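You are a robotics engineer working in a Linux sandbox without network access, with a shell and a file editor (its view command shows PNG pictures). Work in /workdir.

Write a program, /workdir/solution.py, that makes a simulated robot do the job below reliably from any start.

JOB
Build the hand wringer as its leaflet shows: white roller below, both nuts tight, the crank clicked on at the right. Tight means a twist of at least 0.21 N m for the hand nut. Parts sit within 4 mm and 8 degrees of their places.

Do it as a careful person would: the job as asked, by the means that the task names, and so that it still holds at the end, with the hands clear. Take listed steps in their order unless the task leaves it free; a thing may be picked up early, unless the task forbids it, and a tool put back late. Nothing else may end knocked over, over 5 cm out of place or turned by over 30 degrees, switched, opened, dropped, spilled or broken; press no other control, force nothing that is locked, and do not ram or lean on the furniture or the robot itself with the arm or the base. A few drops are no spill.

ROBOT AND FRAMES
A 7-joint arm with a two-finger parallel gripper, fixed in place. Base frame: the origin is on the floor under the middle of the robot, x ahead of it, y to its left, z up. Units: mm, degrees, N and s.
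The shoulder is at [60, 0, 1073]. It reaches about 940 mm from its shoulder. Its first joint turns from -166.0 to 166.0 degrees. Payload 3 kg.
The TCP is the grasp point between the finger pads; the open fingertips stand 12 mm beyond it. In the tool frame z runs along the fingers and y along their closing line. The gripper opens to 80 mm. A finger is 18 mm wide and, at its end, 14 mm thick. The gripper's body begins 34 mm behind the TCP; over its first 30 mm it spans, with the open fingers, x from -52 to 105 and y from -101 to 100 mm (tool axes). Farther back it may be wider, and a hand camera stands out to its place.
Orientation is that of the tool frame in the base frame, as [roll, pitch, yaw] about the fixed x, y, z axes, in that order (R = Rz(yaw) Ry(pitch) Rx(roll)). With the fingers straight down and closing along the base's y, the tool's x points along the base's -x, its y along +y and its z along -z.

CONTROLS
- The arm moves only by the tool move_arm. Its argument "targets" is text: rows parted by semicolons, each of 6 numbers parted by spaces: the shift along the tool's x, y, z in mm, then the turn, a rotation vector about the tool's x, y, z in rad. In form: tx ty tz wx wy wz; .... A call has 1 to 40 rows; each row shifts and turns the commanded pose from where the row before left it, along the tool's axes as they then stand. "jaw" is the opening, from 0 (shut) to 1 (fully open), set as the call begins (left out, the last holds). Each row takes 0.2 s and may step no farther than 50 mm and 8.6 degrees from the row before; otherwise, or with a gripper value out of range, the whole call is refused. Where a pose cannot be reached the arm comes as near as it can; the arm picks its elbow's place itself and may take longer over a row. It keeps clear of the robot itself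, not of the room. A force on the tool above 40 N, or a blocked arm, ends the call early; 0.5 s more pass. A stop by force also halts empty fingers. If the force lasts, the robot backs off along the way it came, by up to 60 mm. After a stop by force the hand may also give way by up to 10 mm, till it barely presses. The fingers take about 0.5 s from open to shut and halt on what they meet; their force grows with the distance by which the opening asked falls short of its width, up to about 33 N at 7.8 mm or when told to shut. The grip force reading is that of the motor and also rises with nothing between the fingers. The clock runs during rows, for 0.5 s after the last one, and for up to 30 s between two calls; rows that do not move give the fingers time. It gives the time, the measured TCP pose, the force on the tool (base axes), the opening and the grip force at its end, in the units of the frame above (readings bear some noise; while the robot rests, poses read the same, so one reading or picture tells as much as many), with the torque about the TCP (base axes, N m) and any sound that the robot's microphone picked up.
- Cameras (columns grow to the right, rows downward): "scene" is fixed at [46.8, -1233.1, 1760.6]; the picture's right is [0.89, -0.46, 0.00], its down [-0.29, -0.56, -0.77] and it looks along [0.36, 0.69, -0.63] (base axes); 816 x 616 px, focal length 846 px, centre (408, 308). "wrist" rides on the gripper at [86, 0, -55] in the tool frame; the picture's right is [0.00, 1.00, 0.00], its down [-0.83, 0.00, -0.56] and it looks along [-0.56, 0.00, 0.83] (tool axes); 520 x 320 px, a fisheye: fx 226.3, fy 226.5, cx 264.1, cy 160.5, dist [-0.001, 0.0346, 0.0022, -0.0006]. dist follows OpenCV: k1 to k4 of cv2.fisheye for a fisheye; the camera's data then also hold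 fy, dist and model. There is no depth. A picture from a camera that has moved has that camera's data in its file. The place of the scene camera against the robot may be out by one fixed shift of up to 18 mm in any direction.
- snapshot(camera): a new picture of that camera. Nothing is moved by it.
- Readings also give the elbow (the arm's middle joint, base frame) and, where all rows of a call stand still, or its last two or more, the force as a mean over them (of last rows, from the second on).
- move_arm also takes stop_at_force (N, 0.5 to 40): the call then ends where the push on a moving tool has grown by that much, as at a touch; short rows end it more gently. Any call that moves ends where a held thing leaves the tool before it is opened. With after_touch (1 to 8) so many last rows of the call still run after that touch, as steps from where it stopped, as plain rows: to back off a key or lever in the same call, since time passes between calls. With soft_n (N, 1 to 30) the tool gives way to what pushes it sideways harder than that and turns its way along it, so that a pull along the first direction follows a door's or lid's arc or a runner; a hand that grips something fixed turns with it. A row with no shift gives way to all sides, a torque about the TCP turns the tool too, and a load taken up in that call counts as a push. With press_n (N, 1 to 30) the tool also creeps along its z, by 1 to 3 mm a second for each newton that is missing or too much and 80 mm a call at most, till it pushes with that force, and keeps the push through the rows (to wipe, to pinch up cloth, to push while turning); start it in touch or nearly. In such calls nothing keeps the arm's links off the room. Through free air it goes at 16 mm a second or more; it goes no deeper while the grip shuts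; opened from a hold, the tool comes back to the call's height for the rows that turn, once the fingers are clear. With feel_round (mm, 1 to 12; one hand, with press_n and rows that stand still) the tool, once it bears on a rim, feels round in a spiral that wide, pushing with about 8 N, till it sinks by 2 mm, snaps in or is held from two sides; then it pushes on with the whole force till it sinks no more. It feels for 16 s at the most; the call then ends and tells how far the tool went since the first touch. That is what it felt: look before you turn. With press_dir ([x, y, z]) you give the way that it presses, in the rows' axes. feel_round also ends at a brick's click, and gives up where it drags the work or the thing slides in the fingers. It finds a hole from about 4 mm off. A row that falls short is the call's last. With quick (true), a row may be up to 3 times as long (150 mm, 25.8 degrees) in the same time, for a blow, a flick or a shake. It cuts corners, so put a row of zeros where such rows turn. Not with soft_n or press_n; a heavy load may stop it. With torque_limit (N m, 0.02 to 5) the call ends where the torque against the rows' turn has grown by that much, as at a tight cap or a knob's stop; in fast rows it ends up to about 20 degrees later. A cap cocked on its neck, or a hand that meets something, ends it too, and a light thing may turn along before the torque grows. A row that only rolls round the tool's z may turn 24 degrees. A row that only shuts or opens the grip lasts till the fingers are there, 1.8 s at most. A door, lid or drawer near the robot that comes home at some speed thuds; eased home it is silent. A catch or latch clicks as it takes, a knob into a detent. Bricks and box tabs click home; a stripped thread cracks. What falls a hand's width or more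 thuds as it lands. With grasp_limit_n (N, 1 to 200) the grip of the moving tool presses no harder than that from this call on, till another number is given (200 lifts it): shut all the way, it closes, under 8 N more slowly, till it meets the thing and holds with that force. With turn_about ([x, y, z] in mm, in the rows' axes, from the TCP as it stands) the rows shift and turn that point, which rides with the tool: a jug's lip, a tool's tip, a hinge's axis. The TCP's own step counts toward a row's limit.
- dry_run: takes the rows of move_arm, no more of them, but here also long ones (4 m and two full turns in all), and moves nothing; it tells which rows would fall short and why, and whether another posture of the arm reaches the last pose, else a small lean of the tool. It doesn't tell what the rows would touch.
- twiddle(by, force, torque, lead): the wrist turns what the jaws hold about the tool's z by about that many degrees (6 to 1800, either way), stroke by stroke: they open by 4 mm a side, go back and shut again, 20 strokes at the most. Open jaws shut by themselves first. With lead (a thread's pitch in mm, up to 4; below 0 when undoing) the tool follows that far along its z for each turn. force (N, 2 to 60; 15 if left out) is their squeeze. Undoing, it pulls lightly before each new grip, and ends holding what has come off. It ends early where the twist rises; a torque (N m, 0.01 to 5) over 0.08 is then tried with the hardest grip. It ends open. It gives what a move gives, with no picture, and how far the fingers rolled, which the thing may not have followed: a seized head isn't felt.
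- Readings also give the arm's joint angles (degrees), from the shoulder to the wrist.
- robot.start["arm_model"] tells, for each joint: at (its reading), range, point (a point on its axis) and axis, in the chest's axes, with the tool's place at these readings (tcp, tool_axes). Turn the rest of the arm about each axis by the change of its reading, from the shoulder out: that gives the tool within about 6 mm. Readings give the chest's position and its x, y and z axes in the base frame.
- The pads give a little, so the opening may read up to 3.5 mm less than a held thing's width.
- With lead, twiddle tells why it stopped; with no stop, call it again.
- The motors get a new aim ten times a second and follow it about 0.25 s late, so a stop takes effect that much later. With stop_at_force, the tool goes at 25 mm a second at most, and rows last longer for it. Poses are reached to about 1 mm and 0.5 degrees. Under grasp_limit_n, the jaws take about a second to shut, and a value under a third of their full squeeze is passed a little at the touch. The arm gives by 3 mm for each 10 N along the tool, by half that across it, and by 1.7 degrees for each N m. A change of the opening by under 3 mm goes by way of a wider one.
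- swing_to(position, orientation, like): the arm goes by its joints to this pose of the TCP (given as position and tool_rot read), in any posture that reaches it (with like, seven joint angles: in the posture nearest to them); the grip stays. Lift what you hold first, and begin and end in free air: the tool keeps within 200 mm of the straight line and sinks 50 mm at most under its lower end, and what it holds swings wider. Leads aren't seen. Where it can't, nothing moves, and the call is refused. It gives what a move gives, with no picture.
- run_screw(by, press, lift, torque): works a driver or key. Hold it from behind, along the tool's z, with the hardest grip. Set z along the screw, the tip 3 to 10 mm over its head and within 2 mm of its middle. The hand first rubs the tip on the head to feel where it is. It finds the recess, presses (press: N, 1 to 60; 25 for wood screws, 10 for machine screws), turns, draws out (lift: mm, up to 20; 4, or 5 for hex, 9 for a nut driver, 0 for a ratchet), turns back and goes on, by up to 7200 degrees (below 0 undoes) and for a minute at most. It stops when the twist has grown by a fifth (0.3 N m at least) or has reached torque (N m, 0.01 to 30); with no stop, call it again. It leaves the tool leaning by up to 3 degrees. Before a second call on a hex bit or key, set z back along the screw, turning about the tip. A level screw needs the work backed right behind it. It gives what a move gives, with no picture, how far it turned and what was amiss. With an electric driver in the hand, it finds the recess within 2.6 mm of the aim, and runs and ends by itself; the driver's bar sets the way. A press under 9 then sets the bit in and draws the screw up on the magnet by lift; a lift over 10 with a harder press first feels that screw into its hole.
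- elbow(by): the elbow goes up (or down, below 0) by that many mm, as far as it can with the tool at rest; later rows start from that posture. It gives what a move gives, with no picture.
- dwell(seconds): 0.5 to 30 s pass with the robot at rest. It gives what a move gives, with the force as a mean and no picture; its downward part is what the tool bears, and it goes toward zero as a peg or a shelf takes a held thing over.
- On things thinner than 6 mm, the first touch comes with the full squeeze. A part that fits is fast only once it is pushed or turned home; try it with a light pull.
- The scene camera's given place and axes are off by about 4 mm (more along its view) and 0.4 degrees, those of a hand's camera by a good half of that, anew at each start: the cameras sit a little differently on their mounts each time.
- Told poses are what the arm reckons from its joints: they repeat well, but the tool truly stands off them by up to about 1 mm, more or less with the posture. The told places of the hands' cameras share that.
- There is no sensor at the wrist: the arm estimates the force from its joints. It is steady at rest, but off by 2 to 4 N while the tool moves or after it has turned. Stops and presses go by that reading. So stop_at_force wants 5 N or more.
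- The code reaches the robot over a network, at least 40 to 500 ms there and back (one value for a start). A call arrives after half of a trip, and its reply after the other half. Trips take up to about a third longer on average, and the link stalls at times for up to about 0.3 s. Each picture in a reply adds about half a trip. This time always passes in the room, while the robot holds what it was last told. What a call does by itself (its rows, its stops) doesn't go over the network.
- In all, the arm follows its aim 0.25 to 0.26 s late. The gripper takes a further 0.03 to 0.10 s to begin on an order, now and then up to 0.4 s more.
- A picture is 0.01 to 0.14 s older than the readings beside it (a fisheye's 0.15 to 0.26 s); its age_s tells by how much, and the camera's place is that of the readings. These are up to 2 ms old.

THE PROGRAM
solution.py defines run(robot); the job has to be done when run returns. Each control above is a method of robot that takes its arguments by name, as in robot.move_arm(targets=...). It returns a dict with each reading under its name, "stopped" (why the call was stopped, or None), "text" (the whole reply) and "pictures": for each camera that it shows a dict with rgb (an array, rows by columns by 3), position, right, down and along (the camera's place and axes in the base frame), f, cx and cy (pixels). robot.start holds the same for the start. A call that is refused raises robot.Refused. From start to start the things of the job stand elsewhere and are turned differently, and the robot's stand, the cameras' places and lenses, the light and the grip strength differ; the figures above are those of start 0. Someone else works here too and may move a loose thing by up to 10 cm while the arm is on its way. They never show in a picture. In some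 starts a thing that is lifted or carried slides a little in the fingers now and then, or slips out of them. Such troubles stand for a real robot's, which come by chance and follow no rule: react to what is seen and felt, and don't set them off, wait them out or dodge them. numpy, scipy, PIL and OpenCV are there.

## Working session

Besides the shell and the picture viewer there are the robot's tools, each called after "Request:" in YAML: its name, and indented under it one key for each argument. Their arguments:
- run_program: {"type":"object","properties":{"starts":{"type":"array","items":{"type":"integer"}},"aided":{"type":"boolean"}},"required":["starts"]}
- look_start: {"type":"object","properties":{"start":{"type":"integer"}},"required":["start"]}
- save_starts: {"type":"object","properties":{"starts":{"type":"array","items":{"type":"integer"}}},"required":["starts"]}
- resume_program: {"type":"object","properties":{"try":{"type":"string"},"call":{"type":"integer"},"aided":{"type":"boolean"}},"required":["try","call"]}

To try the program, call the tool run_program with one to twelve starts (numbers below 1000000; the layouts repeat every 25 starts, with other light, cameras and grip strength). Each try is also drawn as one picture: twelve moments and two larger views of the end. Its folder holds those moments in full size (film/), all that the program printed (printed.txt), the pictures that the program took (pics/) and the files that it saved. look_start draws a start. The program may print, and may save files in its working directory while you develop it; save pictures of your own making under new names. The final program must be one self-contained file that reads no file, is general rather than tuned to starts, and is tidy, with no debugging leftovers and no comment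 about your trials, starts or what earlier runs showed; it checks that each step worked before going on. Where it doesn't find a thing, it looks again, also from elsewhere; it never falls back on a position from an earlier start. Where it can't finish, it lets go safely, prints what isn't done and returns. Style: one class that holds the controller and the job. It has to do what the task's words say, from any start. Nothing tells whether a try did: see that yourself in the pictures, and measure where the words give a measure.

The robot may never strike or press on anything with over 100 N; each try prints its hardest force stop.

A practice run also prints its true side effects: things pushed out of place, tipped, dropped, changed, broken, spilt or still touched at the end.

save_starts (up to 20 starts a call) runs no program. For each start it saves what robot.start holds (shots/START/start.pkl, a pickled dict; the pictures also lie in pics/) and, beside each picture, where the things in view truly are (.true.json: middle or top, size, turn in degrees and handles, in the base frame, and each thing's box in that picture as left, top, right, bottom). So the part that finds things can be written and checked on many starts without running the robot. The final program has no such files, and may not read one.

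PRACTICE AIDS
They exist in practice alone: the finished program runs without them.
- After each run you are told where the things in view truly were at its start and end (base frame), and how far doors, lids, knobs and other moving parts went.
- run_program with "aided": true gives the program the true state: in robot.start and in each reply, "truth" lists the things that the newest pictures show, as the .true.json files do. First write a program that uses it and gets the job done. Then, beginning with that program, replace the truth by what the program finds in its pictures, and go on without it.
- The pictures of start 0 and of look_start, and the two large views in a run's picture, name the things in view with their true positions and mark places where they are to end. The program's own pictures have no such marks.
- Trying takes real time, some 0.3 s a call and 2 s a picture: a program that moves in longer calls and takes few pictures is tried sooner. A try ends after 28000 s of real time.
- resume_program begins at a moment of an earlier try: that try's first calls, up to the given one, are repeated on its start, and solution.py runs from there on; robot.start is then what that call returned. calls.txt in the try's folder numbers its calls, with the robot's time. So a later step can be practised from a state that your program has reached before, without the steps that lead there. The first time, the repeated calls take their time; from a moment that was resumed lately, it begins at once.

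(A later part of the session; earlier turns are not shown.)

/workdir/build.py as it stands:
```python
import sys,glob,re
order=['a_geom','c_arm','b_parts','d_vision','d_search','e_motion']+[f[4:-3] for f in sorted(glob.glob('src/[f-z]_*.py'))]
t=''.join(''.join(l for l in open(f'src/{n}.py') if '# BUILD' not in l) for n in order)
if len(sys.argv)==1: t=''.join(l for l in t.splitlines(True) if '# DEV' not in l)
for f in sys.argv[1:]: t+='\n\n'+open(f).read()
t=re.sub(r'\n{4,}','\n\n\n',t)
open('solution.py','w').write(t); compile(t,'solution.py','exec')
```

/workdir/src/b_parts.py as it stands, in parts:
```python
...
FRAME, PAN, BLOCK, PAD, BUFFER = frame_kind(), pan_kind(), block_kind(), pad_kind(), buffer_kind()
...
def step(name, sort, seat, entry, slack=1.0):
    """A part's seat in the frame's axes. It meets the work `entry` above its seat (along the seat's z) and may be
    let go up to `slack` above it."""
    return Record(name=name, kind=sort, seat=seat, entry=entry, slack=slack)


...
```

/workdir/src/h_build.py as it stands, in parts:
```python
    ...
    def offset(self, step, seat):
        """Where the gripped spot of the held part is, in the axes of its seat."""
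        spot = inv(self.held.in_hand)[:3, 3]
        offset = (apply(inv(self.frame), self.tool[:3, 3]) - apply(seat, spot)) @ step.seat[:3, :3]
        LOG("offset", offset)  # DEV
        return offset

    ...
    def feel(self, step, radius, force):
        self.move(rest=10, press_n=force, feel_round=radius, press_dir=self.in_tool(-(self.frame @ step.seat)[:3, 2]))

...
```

View /workdir/runs/022_start116/film.png

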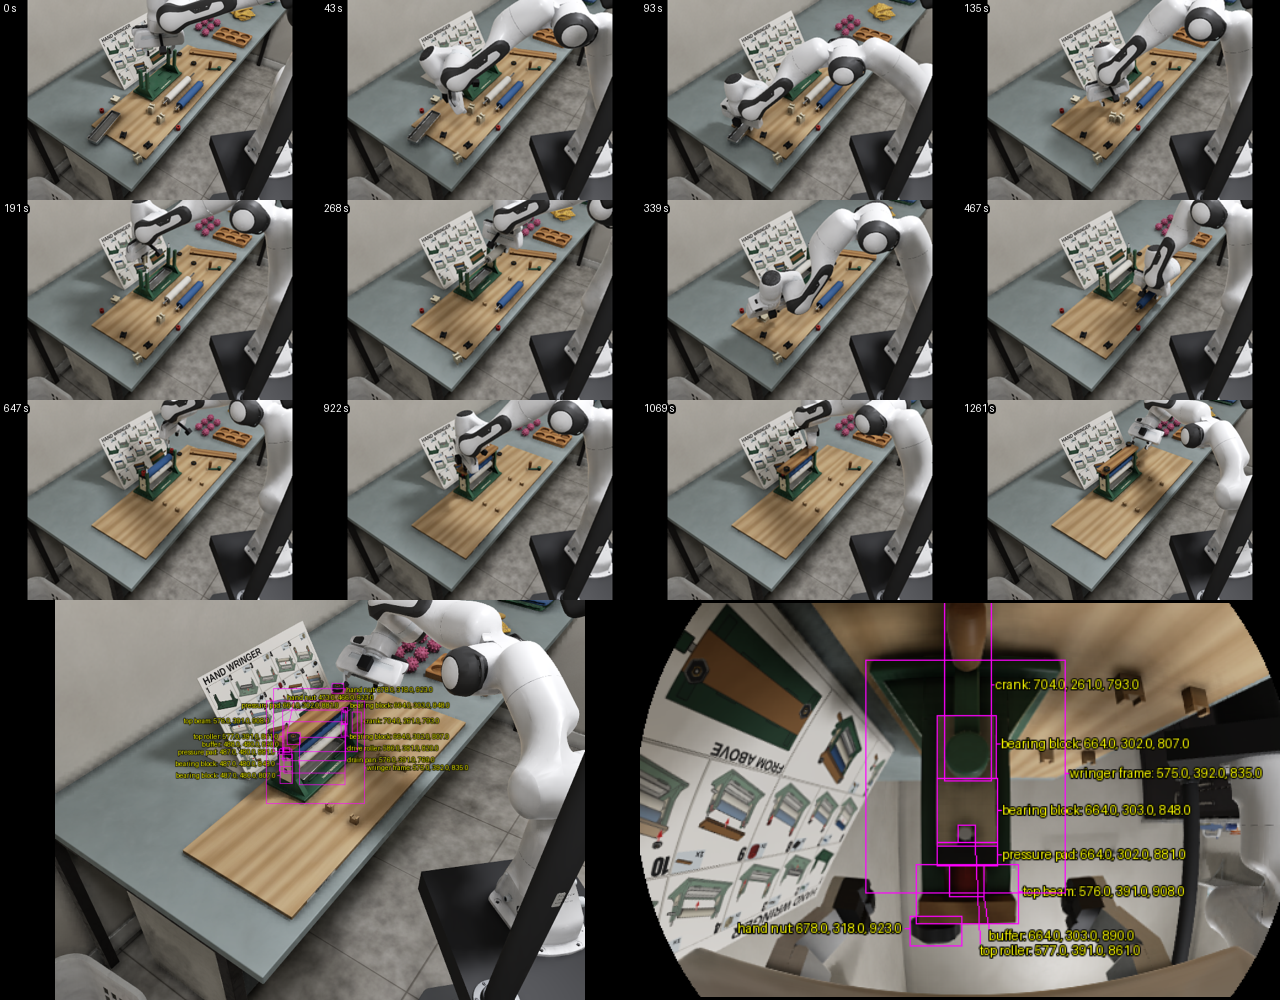

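```bash
cd /workdir; cp solution.py dev/final_022.py; ls runs/022_start116 runs/022_start116/film; ls runs/022_start116/pics | wc -l; sed -n 22,60p runs/022_start116/calls.txt | tr '\n' ';'; cat runs/022_start116/pics/012_wrist.json
```

```text
runs/022_start116:
calls.txt
film
film.png
pics
printed.txt
solution.py

runs/022_start116/film:
00_0s.png
01_43s.png
02_93s.png
03_135s.png
04_191s.png
05_268s.png
06_339s.png
07_467s.png
08_647s.png
09_922s.png
10_1069s.png
11_1261s.png
222
22 47.3 s snapshot;23 49.6 s swing_to;24 50.2 s snapshot;25 81.9 s swing_to;26 82.6 s snapshot;27 84.2 s move_arm;28 87.5 s swing_to;29 88.3 s snapshot;30 91.5 s move_arm;31 93.2 s move_arm;32 94.6 s move_arm;33 95.4 s snapshot;34 97.4 s swing_to;35 102.1 s swing_to;36 103.4 s swing_to;37 105.9 s move_arm;38 106.6 s snapshot;39 108.1 s move_arm;40 110.1 s move_arm;41 111.8 s move_arm;42 113.0 s move_arm;43 114.1 s move_arm;44 114.8 s snapshot;45 116.7 s move_arm;46 117.8 s swing_to;47 119.9 s swing_to;48 121.4 s swing_to;49 122.0 s snapshot;50 124.1 s swing_to;51 125.8 s swing_to;52 127.2 s swing_to;53 127.9 s snapshot;54 133.1 s swing_to;55 133.8 s snapshot;56 135.3 s move_arm;57 136.8 s swing_to;58 142.9 s swing_to;59 144.4 s swing_to;60 145.1 s snapshot;cat: runs/022_start116/pics/012_wrist.json: No such file or directory
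```

```bash
cd /workdir && ls runs/022_start116/pics | head -44 | grep png | tr '\n' ' '; cat runs/022_start116/pics/$(ls runs/022_start116/pics | grep json | sed -n 16p)
```

```text
000_scene.png 000_wrist.png 003_wrist.png 006_wrist.png 009_wrist.png 011_wrist.png 014_wrist.png 017_wrist.png 019_wrist.png 023_wrist.png 026_wrist.png 028_wrist.png 031_wrist.png 034_wrist.png 038_wrist.png 043_wrist.png 049_wrist.png 057_wrist.png 063_wrist.png 067_wrist.png 070_wrist.png 077_wrist.png {"position": [359.4, 645.1, 860.6], "right": [-0.5869, -0.8094, 0.0191], "down": [-0.6673, 0.4969, 0.5548], "along": [-0.4586, 0.3128, -0.8317], "f": 226.3, "cx": 264.1, "cy": 160.5, "fy": 226.5, "dist": [-0.001, 0.0346, 0.0022, -0.0006], "model": "fisheye", "age_s": 0.183}
```

```bash
cd /workdir && cat > dev/tile.py <<'EOF'
import sys,cv2,numpy as np,glob
d=glob.glob(f'/workdir/runs/{sys.argv[1]}')[0]
ims=[cv2.imread(f'{d}/pics/{int(a):03d}_wrist.png') for a in sys.argv[2:]]
ims+=[0*ims[0]]*(len(ims)%2)
cv2.imwrite('/workdir/v/a.png',np.vstack([np.hstack(ims[i:i+2]) for i in range(0,len(ims),2)]))
EOF
python dev/tile.py 022_start116 49 57 63 67; for r in runs/021_*; do ./lh ${r#runs/} "^offset|feel_round|built drain|truth drain|MARK left lower" 150 | sed '/MARK/,$d' | uniq | cut -c1-100 | sed 's/   c.*feel_round.*/FEEL/; s/pics.*//; s/ #[0-9]* built drain pan//' | tr '\n' ' '; echo; done
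```

```text
offset [0.02 0.58 6.14] FEEL offset [-3.02 0.22 2.94]  [-0.19 -0.44 11.2 0.08 0.46 0.14] score 0.37    truth drain pan [-1.17 0.77 23.4] 0 -45.00 [756.0, 776.0] 
offset [0.26 -0.24 2.79]  [-0.27 0.31 13.4 0.10 -0.66 -0.05] score 0.37    truth drain pan [0.94 0.46 23.8] 0 -90.00 [756.0, 776.0] 
offset [-0.36 -0.29 4.78] FEEL offset [3.53 -0.77 1.19]  [-0.11 -0.61 13.4 0.16 -0.69 -0.23] score 0.39    truth drain pan [0.81 -0.79 23.2] 0 135.00 [756.0, 776.0] 
offset [0.10 0.82 2.35]  [-0.20 -0.09 12.7 -0.24 0.35 0.11] score 0.30    truth drain pan [2.68 0.75 23.5] 0 135.00 [756.0, 776.0] 
offset [0.36 0.24 2.06]  [0.25 0.29 13.5 0.14 0.05 -0.10] score 0.33    truth drain pan [-0.80 0.46 24.3] 0 135.00 [756.0, 776.0] 
offset [0.33 0.56 8.29] FEEL offset [2.95 -0.36 5.09] FEEL offset [-1.58 -1.49 1.59]  [-0.01 -0.53 13.1 -0.04 -0.36 -0.12] score 0.31    truth drain pan [-0.94 -1.04 23.5] 0 135.00 [756.0, 776.0] 
offset [-0.45 0.85 8.20] FEEL offset [-0.59 -0.42 2.60]  [-0.03 0.03 13.1 0.14 0.84 0.18] score 0.30    truth drain pan [-0.52 0.11 23.9] 0 -45.00 [756.0, 776.0] 
offset [0.06 0.43 8.34] FEEL offset [0.84 -0.20 5.34] FEEL offset [1.83 -1.33 5.14] offset [-0.19 0.64 5.36] FEEL offset [-2.60 0.07 1.97]  [0.77 0.06 13.8 0.28 0.20 -0.56] score 0.39    truth drain pan [-0.95 -0.29 23.3] 0 134.00 [756.0, 776.0] 
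offset [0.22 -0.30 4.75] FEEL offset [2.06 -1.15 1.55]  [0.61 -0.18 12.5 0.01 0.08 0.04] score 0.26    truth drain pan [-0.83 -1.05 21.7] 0 135.00 [756.0, 776.0] 
offset [-0.50 0.26 9.27] FEEL offset [-0.50 -1.34 3.27]  [-0.25 -0.43 12.9 -0.04 -0.76 0.07] score 0.37    truth drain pan [-1.36 -0.73 23.5] 0 -90.00 [756.0, 776.0] 
offset [0.20 0.58 4.60] FEEL offset [-0.64 1.15 1.20]  [-0.79 -0.40 11.6 -0.52 1.05 -0.03] score 0.36    truth drain pan [0.67 1.63 23.0] 0 135.00 [756.0, 776.0] 
offset [0.07 0.58 4.86] FEEL offset [-3.05 -0.26 1.46]  [-0.60 -0.79 12.3 -0.11 0.40 0.01] score 0.38    truth drain pan [0.14 -0.97 22.9] 0 135.00 [756.0, 776.0] 
```

View /workdir/v/a.png

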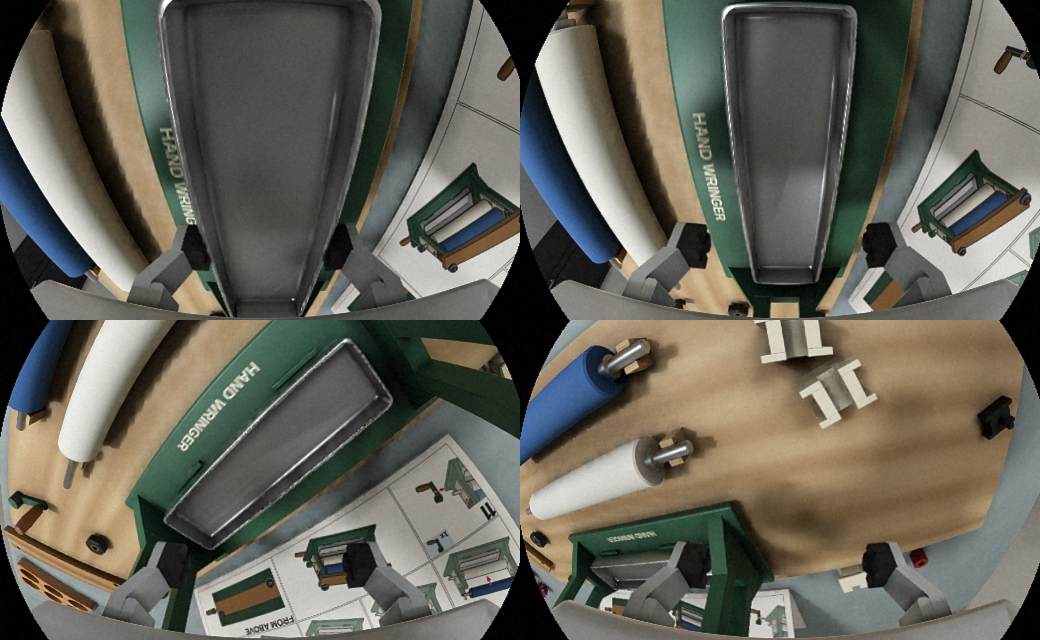

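```bash
cd /workdir && cat runs/021_*/log.txt | grep feel_round | sed -e "s/.*press_dir=[^]]*\]//; s/{'mean force': \[[^]]*\]//" | cut -c1-260 | head -30; cat runs/022_start109/printed.txt | head -20
```

```text
 [-3.21 0.38 28.4] F [-0.00 0.42 -1.10] w 55.70 {'stopped': 'stopped in row 10: it sank and bears again, or is held from two sides; the commanded pose is now the measured one', 'mean force': [0.36, -1.27, 6.29], 'the tool went since the first touch': [-2.3, 1.
 [4.78 -0.97 78.0] F [0.10 1.00 2.50] w 39.60 , 'the tool went since the first touch': [-1.5, 1.9, -0.3]} 
 [1.04 -0.90 41.2] F [-2.68 -0.71 -2.60] w 55.40 {'stopped': 'stopped in row 10: it sank and bears again, or is held from two sides; the commanded pose is now the measured one', 'mean force': [-2.99, -0.6, 5.41], 'the tool went since the first touch': [2.0, -3
 [167.1 -1.15 77.8] F [0.57 -0.28 -1.10] w 21.10 {'stopped': 'stopped in row 10: it sank and bears again, or is held from two sides; the commanded pose is now the measured one', 'mean force': [1.89, -3.34, -1.9], 'the tool went since the first touch': [-1.3, 0
 [-127.9 -20.6 194.2] F [1.21 0.92 -1.90] w 32.20 {'stopped': 'stopped in row 10: it sank and bears again, or is held from two sides; the commanded pose is now the measured one', 'mean force': [0.52, -0.62, 5.74], 'the tool went since the first touch': [-1.4, 
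 [167.0 -0.65 78.7] F [2.90 1.06 1.00] w 21.00 {'stopped': 'stopped in row 10: it sank and bears again, or is held from two sides; the commanded pose is now the measured one', 'mean force': [3.63, -5.62, 0.12], 'the tool went since the first touch': [-2.4, 1.0
 [166.2 0.49 78.5] F [0.64 -1.20 -1.40] w 21.00 {'stopped': 'stopped in row 10: it sank and bears again, or is held from two sides; the commanded pose is now the measured one', 'mean force': [5.76, -5.21, -1.09], 'the tool went since the first touch': [0.8, 1.
 [2.30 -0.38 33.5] F [-0.21 1.91 -0.90] w 55.50 {'stopped': 'stopped in row 10: it sank and bears again, or is held from two sides; the commanded pose is now the measured one', 'mean force': [0.6, 1.06, 5.37], 'the tool went since the first touch': [0.7, -2.7,
 [-2.23 -1.51 30.0] F [0.21 1.77 -0.50] w 55.50 {'stopped': 'stopped in row 10: it sank and bears again, or is held from two sides; the commanded pose is now the measured one', 'mean force': [0.7, 1.1, 5.74], 'the tool went since the first touch': [-3.9, 2.4, 
 [-125.1 -0.76 145.0] F [1.13 -1.27 1.90] w 24.60 {'stopped': 'stopped in row 10: it sank and bears again, or is held from two sides; the commanded pose is now the measured one', 'mean force': [-0.35, -1.7, 2.54], 'the tool went since the first touch': [0.1, -
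 [125.7 -3.11 149.6] F [-0.58 -7.91 8.71] w 24.00 , 'the tool went since the first touch': [-1.4, -1.9, -0.3]} 
 [168.0 -1.21 78.0] F [2.53 1.44 0.30] w 21.30 {'stopped': 'stopped in row 8: it sank and bears again, or is held from two sides; the commanded pose is now the measured one', 'mean force': [7.09, -3.98, 0.31], 'the tool went since the first touch': [-3.0, 1.7,
 [0.10 -0.28 31.6] F [-1.91 -0.21 -1.00] w 55.90 {'stopped': 'stopped in row 10: it sank and bears again, or is held from two sides; the commanded pose is now the measured one', 'mean force': [-1.06, 0.44, 3.31], 'the tool went since the first touch': [-1.1, -
 [-0.59 -0.21 30.7] F [-0.57 -0.85 -1.70] w 55.80 {'stopped': 'stopped in row 10: it sank and bears again, or is held from two sides; the commanded pose is now the measured one', 'mean force': [-0.75, -0.47, 5.63], 'the tool went since the first touch': [0.1, 
 [0.40 -1.34 30.5] F [0.21 0.64 -2.20] w 55.80 {'stopped': 'stopped in row 10: it sank and bears again, or is held from two sides; the commanded pose is now the measured one', 'mean force': [-2.87, -1.83, 5.26], 'the tool went since the first touch': [-0.3, -1
 [-3.99 0.05 27.4] F [-2.19 -1.06 -1.40] w 55.80 {'stopped': 'stopped in row 10: it sank and bears again, or is held from two sides; the commanded pose is now the measured one', 'mean force': [-1.8, -0.12, 6.09], 'the tool went since the first touch': [-2.2, 1
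 [124.8 21.0 193.6] F [0.35 -2.19 0.40] w 31.50 {'stopped': 'stopped in row 10: it sank and bears again, or is held from two sides; the commanded pose is now the measured one', 'mean force': [-1.55, -1.39, 7.23], 'the tool went since the first touch': [-0.1, 0
 [2.16 -1.06 29.1] F [-0.50 0.92 0.10] w 55.80 {'stopped': 'stopped in row 10: it sank and bears again, or is held from two sides; the commanded pose is now the measured one', 'mean force': [-1.79, 0.53, 6.91], 'the tool went since the first touch': [0.4, -2.2
 [-124.7 -21.0 193.8] F [-0.14 0.43 0.30] w 31.80 {'stopped': 'stopped in row 10: it sank and bears again, or is held from two sides; the commanded pose is now the measured one', 'mean force': [-0.47, 0.38, 7.21], 'the tool went since the first touch': [0.0, -
 [167.3 -1.23 77.8] F [0.71 1.56 0.30] w 20.80 {'stopped': 'stopped in row 7: it sank and bears again, or is held from two sides; the commanded pose is now the measured one', 'mean force': [6.21, -4.04, -1.37], 'the tool went since the first touch': [-1.3, -0.
 [-0.39 -1.18 39.6] F [-1.50 0.10 1.10] w 55.40 {'stopped': 'stopped in row 10: it sank and bears again, or is held from two sides; the commanded pose is now the measured one', 'mean force': [-0.49, 0.32, 5.87], 'the tool went since the first touch': [-2.4, 0.
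 [-124.8 -21.8 194.8] F [0.10 -0.30 1.80] w 32.00 {'stopped': 'stopped in row 9: it sank and bears again, or is held from two sides; the commanded pose is now the measured one', 'mean force': [-2.88, -1.09, 6.14], 'the tool went since the first touch': [-0.6, 
 [-0.79 1.15 30.5] F [-1.06 -0.07 -0.90] w 55.70 {'stopped': 'stopped in row 10: it sank and bears again, or is held from two sides; the commanded pose is now the measured one', 'mean force': [0.79, 0.64, 5.8], 'the tool went since the first touch': [-0.1, 1.2
 [-125.5 -20.6 193.0] F [-0.35 0.36 -0.90] w 32.00 {'stopped': 'stopped in row 10: it sank and bears again, or is held from two sides; the commanded pose is now the measured one', 'mean force': [-1.2, -0.55, 4.97], 'the tool went since the first touch': [-1.3,
 [124.8 20.4 193.4] F [-0.71 -0.28 0.80] w 32.00 {'stopped': 'stopped in row 9: it sank and bears again, or is held from two sides; the commanded pose is now the measured one', 'mean force': [-3.17, -0.76, 4.86], 'the tool went since the first touch': [-0.8, -
 [-1.73 -0.31 29.8] F [0.21 0.78 0.00] w 55.60 {'stopped': 'stopped in row 10: it sank and bears again, or is held from two sides; the commanded pose is now the measured one', 'mean force': [0.01, -0.13, 6.48], 'the tool went since the first touch': [-2.6, 1.5
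 [-125.1 -0.28 144.0] F [-1.13 -0.29 3.40] w 24.80 {'stopped': 'stopped in row 10: it sank and bears again, or is held from two sides; the commanded pose is now the measured one', 'mean force': [-0.61, 0.05, 3.84], 'the tool went since the first touch': [-0.4,
Trying again: the drain pan slipped out of the fingers.
Trying again: the pressure pad slipped out of the fingers.
Trying again: the arm did not get there (the force on the tool passed its limit at 40 N (the readings are from after the stop); the commanded pose is now the measured one).
Trying again: the crank is not seen in its place.
The wringer is built.
```

View /workdir/runs/022_start109/film.png

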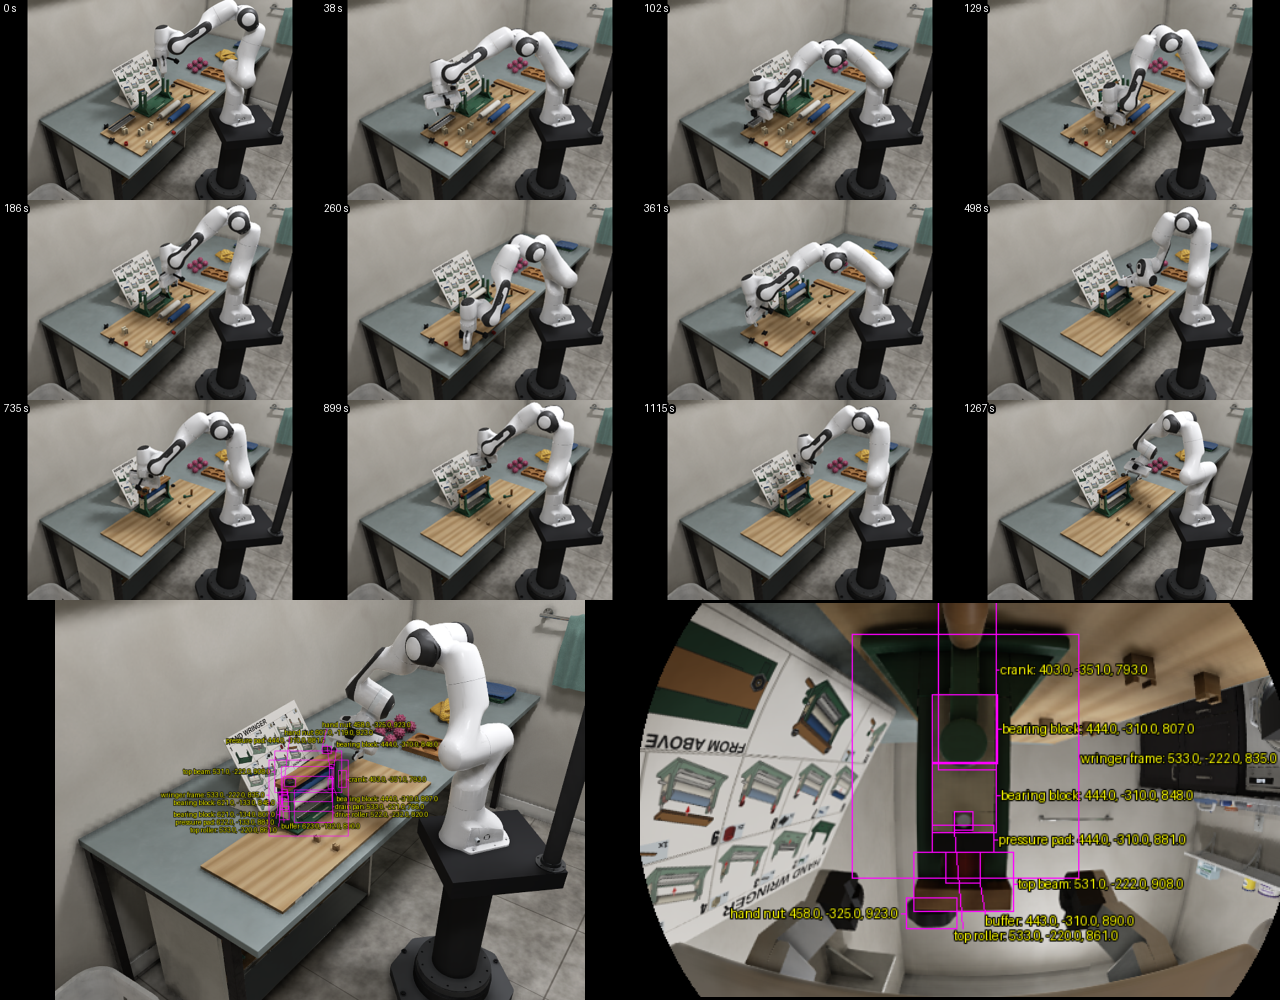

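```bash
cd /workdir && cat > dev/q.py <<'EOF'
import sys; sys.path.insert(0,'/workdir/dev'); from sub import sub
sub('h_build','''        """Lowers the held part into its place, feeling for it where it catches, and lets go once it is deep enough."""''',
'''        """Lowers the held part into its place, feeling for it where it catches, and lets go once it is deep enough.
        The pan is always felt in, as it stands hardly higher with one end on its rim."""''',
'''            for _ in range(2):
                if not deep_enough():
                    self.feel(step, radius, 8)
            if deep_enough():
''','''            for _ in range(2):
                if not deep_enough():
                    self.feel(step, radius, 8)
            if deep_enough():
                if step.kind is PAN:
                    self.feel(step, 3, 8)
                    self.offset(step, seat)  # DEV
''')
EOF
python dev/q.py; python build.py dev/harness.py
```

```text
(no output)
```

Request:
run_program:
  starts: [109,112,121,105,116]
  aided: true

```text
start 109: the program ran to its end; ended at 1183 s after 613 calls; force stops 0; side effects: none; picture: runs/023_start109/film.png
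truly, at the start (base frame, mm): drain pan middle [763.0, -28.0, 752.0], turned -135.0 degrees; bearing block middle [651.0, 83.0, 762.0], turned 128.0 degrees; bearing block middle [590.0, 31.0, 762.0], turned 142.0 degrees; bearing block middle [750.0, 58.0, 762.0], turned -152.0 degrees; bearing block middle [619.0, 200.0, 762.0], turned -104.0 degrees; pressure pad middle [831.0, 120.0, 750.0], turned 152.0 degrees; buffer middle [454.0, 91.0, 740.0], turned -142.0 degrees; pressure pad middle [869.0, -25.0, 748.0], turned 173.0 degrees; buffer middle [746.0, 166.0, 752.0], turned -161.0 degrees; drive roller middle [432.0, -139.0, 765.0], turned -45.0 degrees; top roller middle [388.0, -77.0, 765.0], turned -45.0 degrees; top beam middle [224.0, -439.0, 749.0], turned -47.0 degrees; hand nut middle [403.0, -349.0, 750.0], turned -155.0 degrees; hand nut middle [358.0, -465.0, 750.0], turned -50.0 degrees; crank middle [276.0, -302.0, 771.0], turned -164.0 degrees; wringer frame middle [533.0, -222.0, 835.0], turned -135.0 degrees
truly, at the end (base frame, mm): drain pan middle [534.0, -222.0, 766.0], turned -135.0 degrees; bearing block middle [444.0, -310.0, 807.0], turned -135.0 degrees; bearing block middle [621.0, -134.0, 807.0], turned -135.0 degrees; bearing block middle [621.0, -133.0, 848.0], turned -135.0 degrees; bearing block middle [444.0, -310.0, 848.0], turned 44.0 degrees; pressure pad middle [444.0, -310.0, 881.0], turned -135.0 degrees; buffer middle [443.0, -310.0, 890.0], turned -112.0 degrees; pressure pad middle [621.0, -133.0, 881.0], turned -135.0 degrees; buffer middle [621.0, -134.0, 890.0], turned -28.0 degrees; drive roller middle [523.0, -232.0, 820.0], turned -45.0 degrees; top roller middle [533.0, -221.0, 861.0], turned -45.0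 degrees; top beam middle [532.0, -221.0, 908.0], turned 45.0 degrees; hand nut middle [607.0, -119.0, 923.0], turned -75.0 degrees; hand nut middle [459.0, -325.0, 923.0], turned 153.0 degrees; crank middle [404.0, -351.0, 793.0], turned -45.0 degrees; wringer frame middle [533.0, -222.0, 835.0], turned -135.0 degrees
Trying again: the bearing block slipped out of the fingers.
The wringer is built.

start 112: the program ran to its end; ended at 1133 s after 539 calls; force stops 0; side effects: none; picture: runs/023_start112/film.png
truly, at the start (base frame, mm): drain pan middle [278.0, 665.0, 752.0], turned 69.0 degrees; bearing block middle [44.0, 401.0, 756.0], turned -64.0 degrees; bearing block middle [55.0, 665.0, 742.0], turned 57.0 degrees; bearing block middle [237.0, 460.0, 762.0], turned 95.0 degrees; bearing block middle [83.0, 494.0, 762.0], turned 78.0 degrees; pressure pad middle [11.0, 588.0, 755.0], turned -177.0 degrees; buffer middle [100.0, 349.0, 740.0], turned 59.0 degrees; pressure pad middle [112.0, 708.0, 751.0], turned 102.0 degrees; buffer middle [211.0, 238.0, 740.0], turned 51.0 degrees; drive roller middle [351.0, 291.0, 765.0], turned 45.0 degrees; top roller middle [289.0, 247.0, 765.0], turned 45.0 degrees; top beam middle [682.0, -10.0, 746.0], turned 53.0 degrees; hand nut middle [619.0, 286.0, 750.0], turned 160.0 degrees; hand nut middle [691.0, 217.0, 750.0], turned -170.0 degrees; crank middle [623.0, 139.0, 771.0], turned 20.0 degrees; wringer board middle [374.0, 332.0, 747.0], turned -45.0 degrees
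truly, at the end (base frame, mm): drain pan middle [434.0, 392.0, 766.0], turned -45.0 degrees; bearing block middle [345.0, 479.0, 848.0], turned -45.0 degrees; bearing block middle [522.0, 302.0, 848.0], turned -45.0 degrees; bearing block middle [345.0, 479.0, 807.0], turned 135.0 degrees; bearing block middle [522.0, 302.0, 807.0], turned 135.0 degrees; pressure pad middle [346.0, 480.0, 881.0], turned -45.0 degrees; buffer middle [521.0, 302.0, 890.0], turned -121.0 degrees; pressure pad middle [522.0, 302.0, 881.0], turned 135.0 degrees; drive roller middle [444.0, 380.0, 820.0], turned 45.0 degrees; top roller middle [434.0, 390.0, 861.0], turned 45.0 degrees; top beam middle [433.0, 391.0, 908.0], turned 135.0 degrees; hand nut middle [331.0, 465.0, 923.0], turned -47.0 degrees; hand nut middle [536.0, 317.0, 923.0], turned 4.0 degrees; crank middle [563.0, 261.0, 793.0], turned -136.0 degrees; wringer frame middle [434.0, 391.0, 835.0], turned -45.0 degrees; wringer leaflet middle [626.0, 491.0, 863.0], turned -48.0 degrees
solution.py:1839: UserWarning: Gimbal lock detected. Setting third angle to zero since it is not possible to uniquely determine all angles.
  _D.log.write(' '.join(_f(x) for x in a) + '\n'); _D.log.flush()
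The wringer is built.

start 121: the program ran to its end; ended at 1268 s after 719 calls; force stops 0; side effects: none; picture: runs/023_start121/film.png
truly, at the start (base frame, mm): drain pan middle [381.0, 622.0, 752.0], turned -45.0 degrees; bearing block middle [238.0, 653.0, 762.0], turned 144.0 degrees; bearing block middle [257.0, 385.0, 762.0], turned 91.0 degrees; bearing block middle [238.0, 542.0, 762.0], turned 66.0 degrees; bearing block middle [412.0, 511.0, 762.0], turned 45.0 degrees; pressure pad middle [180.0, 638.0, 743.0], turned -42.0 degrees; buffer middle [113.0, 584.0, 740.0], turned 112.0 degrees; pressure pad middle [432.0, 673.0, 748.0], turned -175.0 degrees; buffer middle [320.0, 452.0, 752.0], turned 101.0 degrees; drive roller middle [493.0, 291.0, 765.0], turned 45.0 degrees; top roller middle [431.0, 247.0, 765.0], turned 45.0 degrees; top beam middle [792.0, -41.0, 748.0], turned -44.0 degrees; hand nut middle [769.0, 255.0, 750.0], turned 50.0 degrees; hand nut middle [804.0, 168.0, 750.0], turned 46.0 degrees; crank middle [719.0, 184.0, 771.0], turned -52.0 degrees; wringer board middle [515.0, 332.0, 747.0], turned -45.0 degrees
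truly, at the end (base frame, mm): drain pan middle [575.0, 392.0, 766.0], turned 135.0 degrees; bearing block middle [664.0, 303.0, 848.0], turned 135.0 degrees; bearing block middle [664.0, 303.0, 807.0], turned -45.0 degrees; pressure pad middle [664.0, 303.0, 881.0], turned -45.0 degrees; buffer middle [663.0, 303.0, 890.0], turned 40.0 degrees; drive roller middle [586.0, 381.0, 820.0], turned 45.0 degrees; top roller middle [575.0, 392.0, 861.0], turned 45.0 degrees; top beam middle [575.0, 392.0, 908.0], turned 135.0 degrees; hand nut middle [678.0, 317.0, 923.0], turned -111.0 degrees; crank middle [704.0, 261.0, 793.0], turned -135.0 degrees; wringer frame middle [575.0, 391.0, 835.0], turned -45.0 degrees; wringer board middle [516.0, 332.0, 747.0], turned -45.0 degrees; wringer leaflet middle [763.0, 544.0, 863.0], turned -42.0 degrees; dryer ball middle [1056.0, -20.0, 756.0], turned -131.0 degrees
Trying again: the white roller slipped out of the fingers.
Trying again: the pressure pad slipped out of the fingers.
Trying again: the hand nut slipped out of the fingers.
The wringer is built.

start 105: the program ran to its end; ended at 2089 s after 1076 calls; force stops 0; side effects: none; picture: runs/023_start105/film.png
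truly, at the start (base frame, mm): drain pan middle [30.0, 609.0, 752.0], turned 0.0 degrees; bearing block middle [-40.0, 366.0, 762.0], turned 86.0 degrees; bearing block middle [-16.0, 547.0, 762.0], turned 27.0 degrees; bearing block middle [37.0, 539.0, 762.0], turned -9.0 degrees; bearing block middle [15.0, 343.0, 762.0], turned 129.0 degrees; pressure pad middle [138.0, 462.0, 755.0], turned 56.0 degrees; buffer middle [15.0, 705.0, 740.0], turned -38.0 degrees; pressure pad middle [-121.0, 365.0, 751.0], turned -46.0 degrees; buffer middle [75.0, 679.0, 740.0], turned 57.0 degrees; drive roller middle [343.0, 454.0, 765.0], turned 90.0 degrees; top roller middle [330.0, 379.0, 765.0], turned 90.0 degrees; top beam middle [786.0, 476.0, 748.0], turned 168.0 degrees; hand nut middle [514.0, 587.0, 750.0], turned -24.0 degrees; hand nut middle [633.0, 629.0, 750.0], turned 21.0 degrees; crank middle [553.0, 512.0, 771.0], turned -124.0 degrees; wringer board middle [330.0, 499.0, 747.0], turned 0.0 degrees
truly, at the end (base frame, mm): drain pan middle [330.0, 583.0, 766.0], turned -179.0 degrees; bearing block middle [455.0, 583.0, 848.0], turned 0.0 degrees; bearing block middle [205.0, 583.0, 807.0], turned 0.0 degrees; bearing block middle [205.0, 584.0, 848.0], turned 0.0 degrees; bearing block middle [455.0, 584.0, 807.0], turned 0.0 degrees; pressure pad middle [205.0, 584.0, 881.0], turned 0.0 degrees; buffer middle [455.0, 584.0, 890.0], turned 52.0 degrees; pressure pad middle [455.0, 583.0, 881.0], turned -180.0 degrees; buffer middle [205.0, 583.0, 890.0], turned -138.0 degrees; drive roller middle [344.0, 584.0, 820.0], turned 90.0 degrees; top roller middle [330.0, 584.0, 861.0], turned 90.0 degrees; top beam middle [330.0, 584.0, 908.0], turned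 0.0 degrees; hand nut middle [205.0, 563.0, 923.0], turned -121.0 degrees; hand nut middle [455.0, 604.0, 923.0], turned -4.0 degrees; crank middle [514.0, 586.0, 792.0], turned 122.0 degrees; wringer frame middle [330.0, 584.0, 835.0], turned 0.0 degrees
Trying again: the crank is not seen in its place.
Trying again: no crank is to be found.
Trying again: no crank is to be found.
Trying again: no crank is to be found.
Trying again: no crank is to be found.
Stopped: no crank is to be found. Not done: crank.

start 116: the program ran to its end; ended at 1222 s after 536 calls; force stops 0; side effects: none; picture: runs/023_start116/film.png
truly, at the start (base frame, mm): drain pan middle [291.0, 694.0, 752.0], turned -36.0 degrees; bearing block middle [477.0, 636.0, 742.0], turned 53.0 degrees; bearing block middle [361.0, 462.0, 762.0], turned 60.0 degrees; bearing block middle [289.0, 427.0, 762.0], turned -141.0 degrees; bearing block middle [88.0, 561.0, 750.0], turned 117.0 degrees; pressure pad middle [153.0, 508.0, 755.0], turned -143.0 degrees; buffer middle [411.0, 708.0, 740.0], turned 52.0 degrees; pressure pad middle [228.0, 612.0, 755.0], turned 71.0 degrees; buffer middle [235.0, 353.0, 740.0], turned 32.0 degrees; drive roller middle [493.0, 291.0, 765.0], turned 45.0 degrees; top roller middle [431.0, 247.0, 765.0], turned 45.0 degrees; top beam middle [797.0, 6.0, 749.0], turned -112.0 degrees; hand nut middle [715.0, 153.0, 750.0], turned 153.0 degrees; hand nut middle [827.0, 217.0, 750.0], turned -66.0 degrees; crank middle [645.0, 45.0, 771.0], turned 79.0 degrees; wringer frame middle [576.0, 392.0, 835.0], turned -45.0 degrees
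truly, at the end (base frame, mm): drain pan middle [575.0, 392.0, 766.0], turned -46.0 degrees; bearing block middle [664.0, 303.0, 848.0], turned -45.0 degrees; bearing block middle [664.0, 303.0, 807.0], turned -45.0 degrees; bearing block middle [487.0, 480.0, 807.0], turned 135.0 degrees; bearing block middle [487.0, 480.0, 848.0], turned -45.0 degrees; pressure pad middle [664.0, 303.0, 881.0], turned 135.0 degrees; buffer middle [665.0, 303.0, 890.0], turned 22.0 degrees; pressure pad middle [487.0, 480.0, 881.0], turned -45.0 degrees; buffer middle [488.0, 480.0, 890.0], turned 17.0 degrees; drive roller middle [586.0, 381.0, 820.0], turned 45.0 degrees; top roller middle [577.0, 391.0, 861.0], turned 45.0 degrees; top beam middle [576.0, 391.0, 908.0], turned -45.0 degrees; hand nut middle [473.0, 466.0, 923.0], turned 139.0 degrees; hand nut middle [678.0, 317.0, 923.0], turned 9.0 degrees; crank middle [704.0, 261.0, 793.0], turned -135.0 degrees; wringer frame middle [576.0, 391.0, 835.0], turned -45.0 degrees
solution.py:1839: UserWarning: Gimbal lock detected. Setting third angle to zero since it is not possible to uniquely determine all angles.
  _D.log.write(' '.join(_f(x) for x in a) + '\n'); _D.log.flush()
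The wringer is built.
```

```bash
cd /workdir && ./lh 023_start105 . 200 | sed -n '/MARK crank/,/TROUBLE/p' | grep -v "^   last\|^collect" | uniq | tail -42; for r in runs/023_*; do ./lh ${r#runs/} "^offset|feel_round|built drain|truth drain|MARK left lower|frame frame" 150 | sed '/MARK/,$d' | uniq | cut -c1-100 | sed 's/   c.*feel_round.*/FEEL/; s/pics.*//; s/ #[0-9]* built drain pan//; s/ #[0-9]* frame//' | tr '\n' ' '; echo; done
```

```text
 #137 held crank [237.8 -48.0 44.8 -2.22 0.13 -124.5] score 0.27 pics [115]
   slide [0.02 0.01 0.16 0.06 -2.37 -0.03] [0.27 0.23 0.28 0.17] truth off [-0.17 0.17 0.34]
 #138 held crank [281.5 -164.1 40.5 -0.29 0.18 89.8] score 0.37 pics [116]
   slide [-0.12 0.05 0.24 -0.02 -0.19 -0.00] [0.37 0.37 0.37 0.32] truth off [-0.62 -0.03 0.00]
   c807 t1612 move_  [281.6 -107.5 66.1] F [1.50 -0.70 -1.70] w 18.40  
   c808 t1615 move_ stop_at_force=7 [281.5 -107.6 35.1] F [-1.00 -0.70 3.70] w 18.40 {'stopped': "stopped in row 8: touch"
   c809 t1617 move_ jaw=0.35 [281.5 -107.1 35.5] F [-2.70 2.41 0.70] w 28.50  
   c810 t1618 move_  [283.7 -107.8 78.9] F [-1.10 -1.40 0.10] w 28.50  
   c811 t1619 move_ jaw=1.00 [284.0 -107.5 79.8] F [-0.20 1.00 1.70] w 79.50  
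 #139 found crank [281.4 -163.5 0.14 -0.02 -0.00 90.7] score 0.21 pics [117]
   c816 t1627 move_ jaw=0.50 [306.7 -135.5 125.3] F [-2.40 -1.60 0.70] w 39.70  
 #140 kept crank [281.3 -164.2 -0.15 0.02 -0.04 90.4] score 0.29 pics [118, 119]
plan 71.54 grip [-0.00 0.00 16.2 180.0 -50.0 0.00] skew [0.00 0.00 0.00] open 40 direct True change 0.71 0.30
   c820 t1635 move_ stop_at_force=10 [281.3 -164.4 16.4] F [-0.60 -0.60 2.00] w 39.70  
   c821 t1637 move_ jaw=0.00 [281.3 -164.5 16.5] F [-0.10 -0.10 1.20] w 21.10 g 20.10  
   c822 t1638 move_  [281.7 -172.3 57.3] F [-0.60 1.10 -0.70] w 21.10  
 #141 held crank [281.2 -170.1 40.1 -0.09 -2.76 90.3] score 0.32 pics [120]
   slide [-0.31 -0.06 0.61 0.05 2.78 -0.18] [0.32 0.32 0.35 0.29] truth off [-0.48 0.05 1.03]
   c828 t1651 move_  [197.2 -0.38 77.7] F [-0.50 1.80 2.70] w 21.10  
 #142 held crank [180.3 0.02 76.6 88.4 50.1 87.9] score 0.27 pics [121]
   slide [-0.14 -0.02 0.32 0.03 1.31 -0.09] [0.27 0.27 0.25 0.24] truth off [-0.11 -0.27 2.19]
 #143 frame frame [0.20 0.02 0.01 -0.00 -0.00 -0.00] score 0.36 L562 pics [121]
   c830 t1653 move_  [188.9 -1.18 77.4] F [0.71 2.60 1.70] w 21.10  
== MARK lined call 830 cpu 138
   c831 t1656 move_ stop_at_force=6 [168.1 -1.04 78.7] F [-5.50 0.11 0.00] w 21.10 {'heard': 'snap'} 
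offset [-0.73 -0.51 -3.49]
   c832 t1658 move_ stop_at_force=7 [171.7 -0.45 78.9] F [3.70 -0.81 -0.00] w 21.10 {'stopped': "stopped in row 5: touch", 'heard': 'pop'
offset [-0.93 0.08 0.11]
   c833 t1659 move_  [170.4 -1.25 79.0] F [3.70 -1.51 0.30] w 21.10  
   c834 t1661 move_ jaw=0.39 [169.4 -0.84 78.2] F [-0.10 -0.80 0.60] w 31.00  
   c835 t1662 move_  [199.8 -22.2 103.3] F [2.50 0.70 0.30] w 31.00  
   c836 t1663 move_ jaw=1.00 [200.0 -22.1 103.7] F [2.00 1.50 2.70] w 80.00  
 #144 frame frame [-0.08 0.22 -0.01 0.00 -0.00 -0.03] score 0.44 L1061 pics [122]
 #145 built crank [158.7 0.19 77.0 89.5 85.4 89.5] score 0.23 pics [122]
  truth crank [184.2 2.04 49.4] 93 122.00 [751.0, 832.0]
 #146 frame frame [-0.06 0.09 -0.01 0.00 -0.00 -0.04] score 0.44 L1061 pics [122, 123]
 #147 built crank [158.7 0.26 77.0 89.8 85.5 89.6] score 0.25 pics [122, 123]
  truth crank [184.2 2.07 49.4] 93 122.00 [751.0, 832.0]
 #148 frame frame [-0.00 0.08 -0.00 0.00 -0.00 -0.04] score 0.44 L1060 pics [122, 123, 124]
 #149 built crank [158.7 0.30 77.0 89.8 85.6 89.6] score 0.25 pics [122, 123, 124]
  truth crank [184.2 2.10 49.4] 93 122.00 [751.0, 832.0]
TROUBLE the crank is not seen in its place
 frame [-0.09 0.75 -0.18 0.00 0.00 -0.08] score 0.40 L591  offset [0.08 0.13 8.23] FEEL offset [-0.62 -0.47 2.03] FEEL offset [-0.92 -0.17 0.83]  frame [0.38 -0.35 -0.13 0.00 -0.00 -0.01] score 0.54 L805   [7.41 -1.34 11.7 0.31 0.34 0.82] score 0.34    truth drain pan [-0.38 -0.41 23.4] 0 -180.00 [756.0, 776.0]  frame [-0.77 -0.59 -0.08 0.00 -0.00 0.15] score 0.46 L2136   [0.37 0.02 13.4 -0.39 -0.40 0.33] score 0.37    truth drain pan [0.39 0.18 23.5] 0 -180.00 [756.0, 776.0] 
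 frame [-0.00 0.54 -0.03 0.00 -0.00 -0.03] score 0.30 L442  offset [-0.08 0.25 1.61] FEEL offset [-1.28 0.74 1.21]  frame [-0.36 0.10 -0.02 0.00 0.00 -0.03] score 0.30 L591   [-3.05 0.92 11.7 -0.29 -0.05 0.10] score 0.39    truth drain pan [-1.02 0.20 23.8] 0 -135.00 [756.0, 776.0]  frame [0.76 -0.56 -0.28 0.00 0.00 0.06] score 0.49 L1892   [-0.03 -0.44 11.9 0.03 -0.05 0.04] score 0.37    truth drain pan [-1.78 0.76 24.1] 0 -135.00 [756.0, 776.0] 
 frame [-0.02 0.38 -0.34 0.00 0.00 0.00] score 0.00 L586  offset [-0.32 0.23 5.08] FEEL offset [-1.24 0.73 1.68] FEEL offset [-1.52 0.73 0.78]  frame [-0.23 0.43 -0.21 0.00 0.00 0.02] score 0.44 L855   [0.05 -0.37 11.4 0.10 0.35 0.15] score 0.36    truth drain pan [-0.81 0.57 23.2] 0 -45.00 [756.0, 776.0] 
 frame [0.03 -0.21 -0.28 -0.00 0.00 -0.02] score 0.00 L575  offset [-0.30 0.09 3.21] FEEL offset [-1.29 -0.20 1.61]  frame [-0.15 -0.25 -0.26 -0.00 0.00 0.02] score 0.52 L698   [0.53 0.27 13.7 0.21 0.56 -0.41] score 0.36    truth drain pan [-0.63 -0.53 23.2] 0 -46.00 [756.0, 776.0] 
 frame [0.10 -0.30 -0.20 -0.00 -0.00 0.02] score 0.67 L548  offset [0.27 0.08 2.43] FEEL offset [0.56 0.08 0.03]  frame [0.31 -0.08 -0.08 -0.00 -0.00 -0.03] score 0.54 L750   [0.76 -0.43 12.0 -0.11 -0.63 -0.30] score 0.30    truth drain pan [-0.11 0.09 24.2] 0 135.00 [756.0, 776.0] 
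```

```bash
cd /workdir && for r in runs/02[013]_*; do n=$(grep -n "MARK crank" $r/log.txt | cut -d: -f1); [ -z "$n" ] && continue; echo ${r#runs/} $(tail -n +$n $r/log.txt | tac | sed '/MARK lined/,$d' | tac | sed '/built crank/q' | sed -E "s/'mean force': \[[^]]*\]//" | grep -vE "^offset|frame frame|jaw=1" | sed -E "s/press_dir=[^]]*\]//; s/.*built crank \[(\S+) \S+ \S+ \S+ (\S+).*/=> \1 \2/; s/^ +c[0-9]+ t[0-9]+ move_ ([a-z]?)[^[]*\[(\S+) [^]]*\] F \[(\S+) [^]]*\](.*)/\1:\2\/\3\4/; s/ w .*'heard': '([^']*)'.*/(\1)/; s/ w .*//"); done; cat runs/02[013]*/log.txt | grep -o "'heard': '[^']*'" | sort | uniq -c
```

```text
020_start0 s:169.3/-0.50(snap) s:169.4/-0.30 :169.5/-2.21 j:169.5/0.20 :200.4/-0.40 => 153.4 89.7
020_start12 s:168.6/1.56(snap) s:168.8/-0.42 :168.8/-0.85 j:169.2/-0.21 :203.0/-0.42 => 153.3 89.6
020_start14 s:168.9/1.91 p:166.8/0.00(snap) s:170.8/-0.07 :169.4/2.76 j:169.2/1.13 :209.8/0.92 => 154.1 89.7
020_start15 s:169.2/0.92 p:166.8/1.63(snap) s:170.8/-0.57 :170.5/3.33 j:170.4/-0.86 :200.3/0.20 => 153.4 85.3
020_start16 s:168.0/1.49(snap) s:172.7/1.13(pop) :170.4/2.26(snap) j:169.2/-0.50 :205.1/-1.06 => 153.4 89.6
020_start24 s:168.1/3.26(snap) s:171.0/-0.85 :170.8/1.27 j:169.2/-0.00 :204.5/-0.78 => 153.7 89.8
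020_start6 s:169.4/2.90(snap) s:171.5/-0.40 :171.5/0.09 j:170.4/-0.30 :205.5/-0.40 => 154.1 88.1
020_start7 s:167.7/3.04(snap) s:171.5/0.35 :171.4/3.32 j:169.8/0.35 :208.6/0.35 => 154.5 89.0
021_start10 s:167.7/2.48(snap) s:168.5/-1.41 :168.5/-0.99 j:167.2/-2.33 :206.4/-3.25 => 152.7 89.3
021_start11 s:168.2/1.80(snap) s:171.0/-0.90 :171.0/2.59 j:170.2/0.30 :205.5/0.49 => 153.8 89.9
021_start13 s:181.6/-0.99 p:167.1/0.57(snap) s:171.9/2.48(pop) :170.3/4.53(snap) j:168.8/1.63 :204.2/-0.35 => 153.6 89.9
021_start18 s:182.0/1.20 p:167.0/2.90(snap) s:171.0/-1.06 :170.5/2.97 j:169.3/-0.36 :208.2/-0.07 => 154.0 89.8
021_start19 s:168.4/2.90 p:166.2/0.64(snap) s:166.9/0.92 :166.8/1.84 j:166.1/0.00 :202.0/0.00 => 153.7 89.4
021_start22 s:172.2/2.55 p:168.0/2.53(snap) s:172.0/0.49 :171.5/3.43 j:171.4/-0.79 :204.8/-1.00 => 153.8 89.9
021_start23 s:169.0/3.54(snap) s:169.7/0.21 :169.7/0.71 j:169.2/-0.64 :203.4/-1.20 => 153.0 89.3
021_start26 s:168.9/2.26(snap) s:173.0/-2.62 :172.1/1.06 j:170.6/-1.77 :210.9/-2.12 => 155.5 89.7
021_start27 s:169.5/0.85 p:167.3/0.71(snap) s:171.1/-1.41 :170.7/2.40 j:169.7/-0.35 :200.2/-1.70 => 153.0 81.0
021_start28 s:168.5/2.70(snap) s:171.8/-1.30 :171.7/1.00 j:170.1/-0.41 :209.3/-1.80 => 154.4 89.7
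021_start29 s:169.6/3.39(snap) s:173.6/1.98(pop) :172.1/2.55 j:170.7/-0.28 :205.2/0.07 => 154.3 89.4
021_start42 s:168.3/0.92(snap) s:171.9/-1.34 :171.0/1.77 j:170.0/0.07 :199.2/-0.49 => 153.3 89.4
023_start105 s:168.1/-5.50(snap) s:171.7/3.70(pop) :170.4/3.70 j:169.4/-0.10 :199.8/2.50 => 158.7 85.4
023_start109 s:168.2/4.38(snap) s:170.3/0.92 :170.3/1.48 j:169.0/-2.05 :208.3/-2.19 => 153.8 89.8
023_start112 s:169.1/1.91(snap) s:171.1/-0.71 :170.9/0.64 j:170.0/-0.28 :205.6/0.07 => 154.0 89.2
023_start116 s:168.0/2.97(snap) s:171.7/-0.71 :171.4/2.90 j:170.1/0.07 :205.8/-0.64 => 154.1 88.9
023_start121 s:168.1/2.54(snap) s:170.9/-1.06 :170.6/1.42 j:169.7/-0.07 :206.0/0.07 => 153.9 89.4
      4 'heard': 'pop'
     27 'heard': 'snap'
     16 'heard': 'thud'
```

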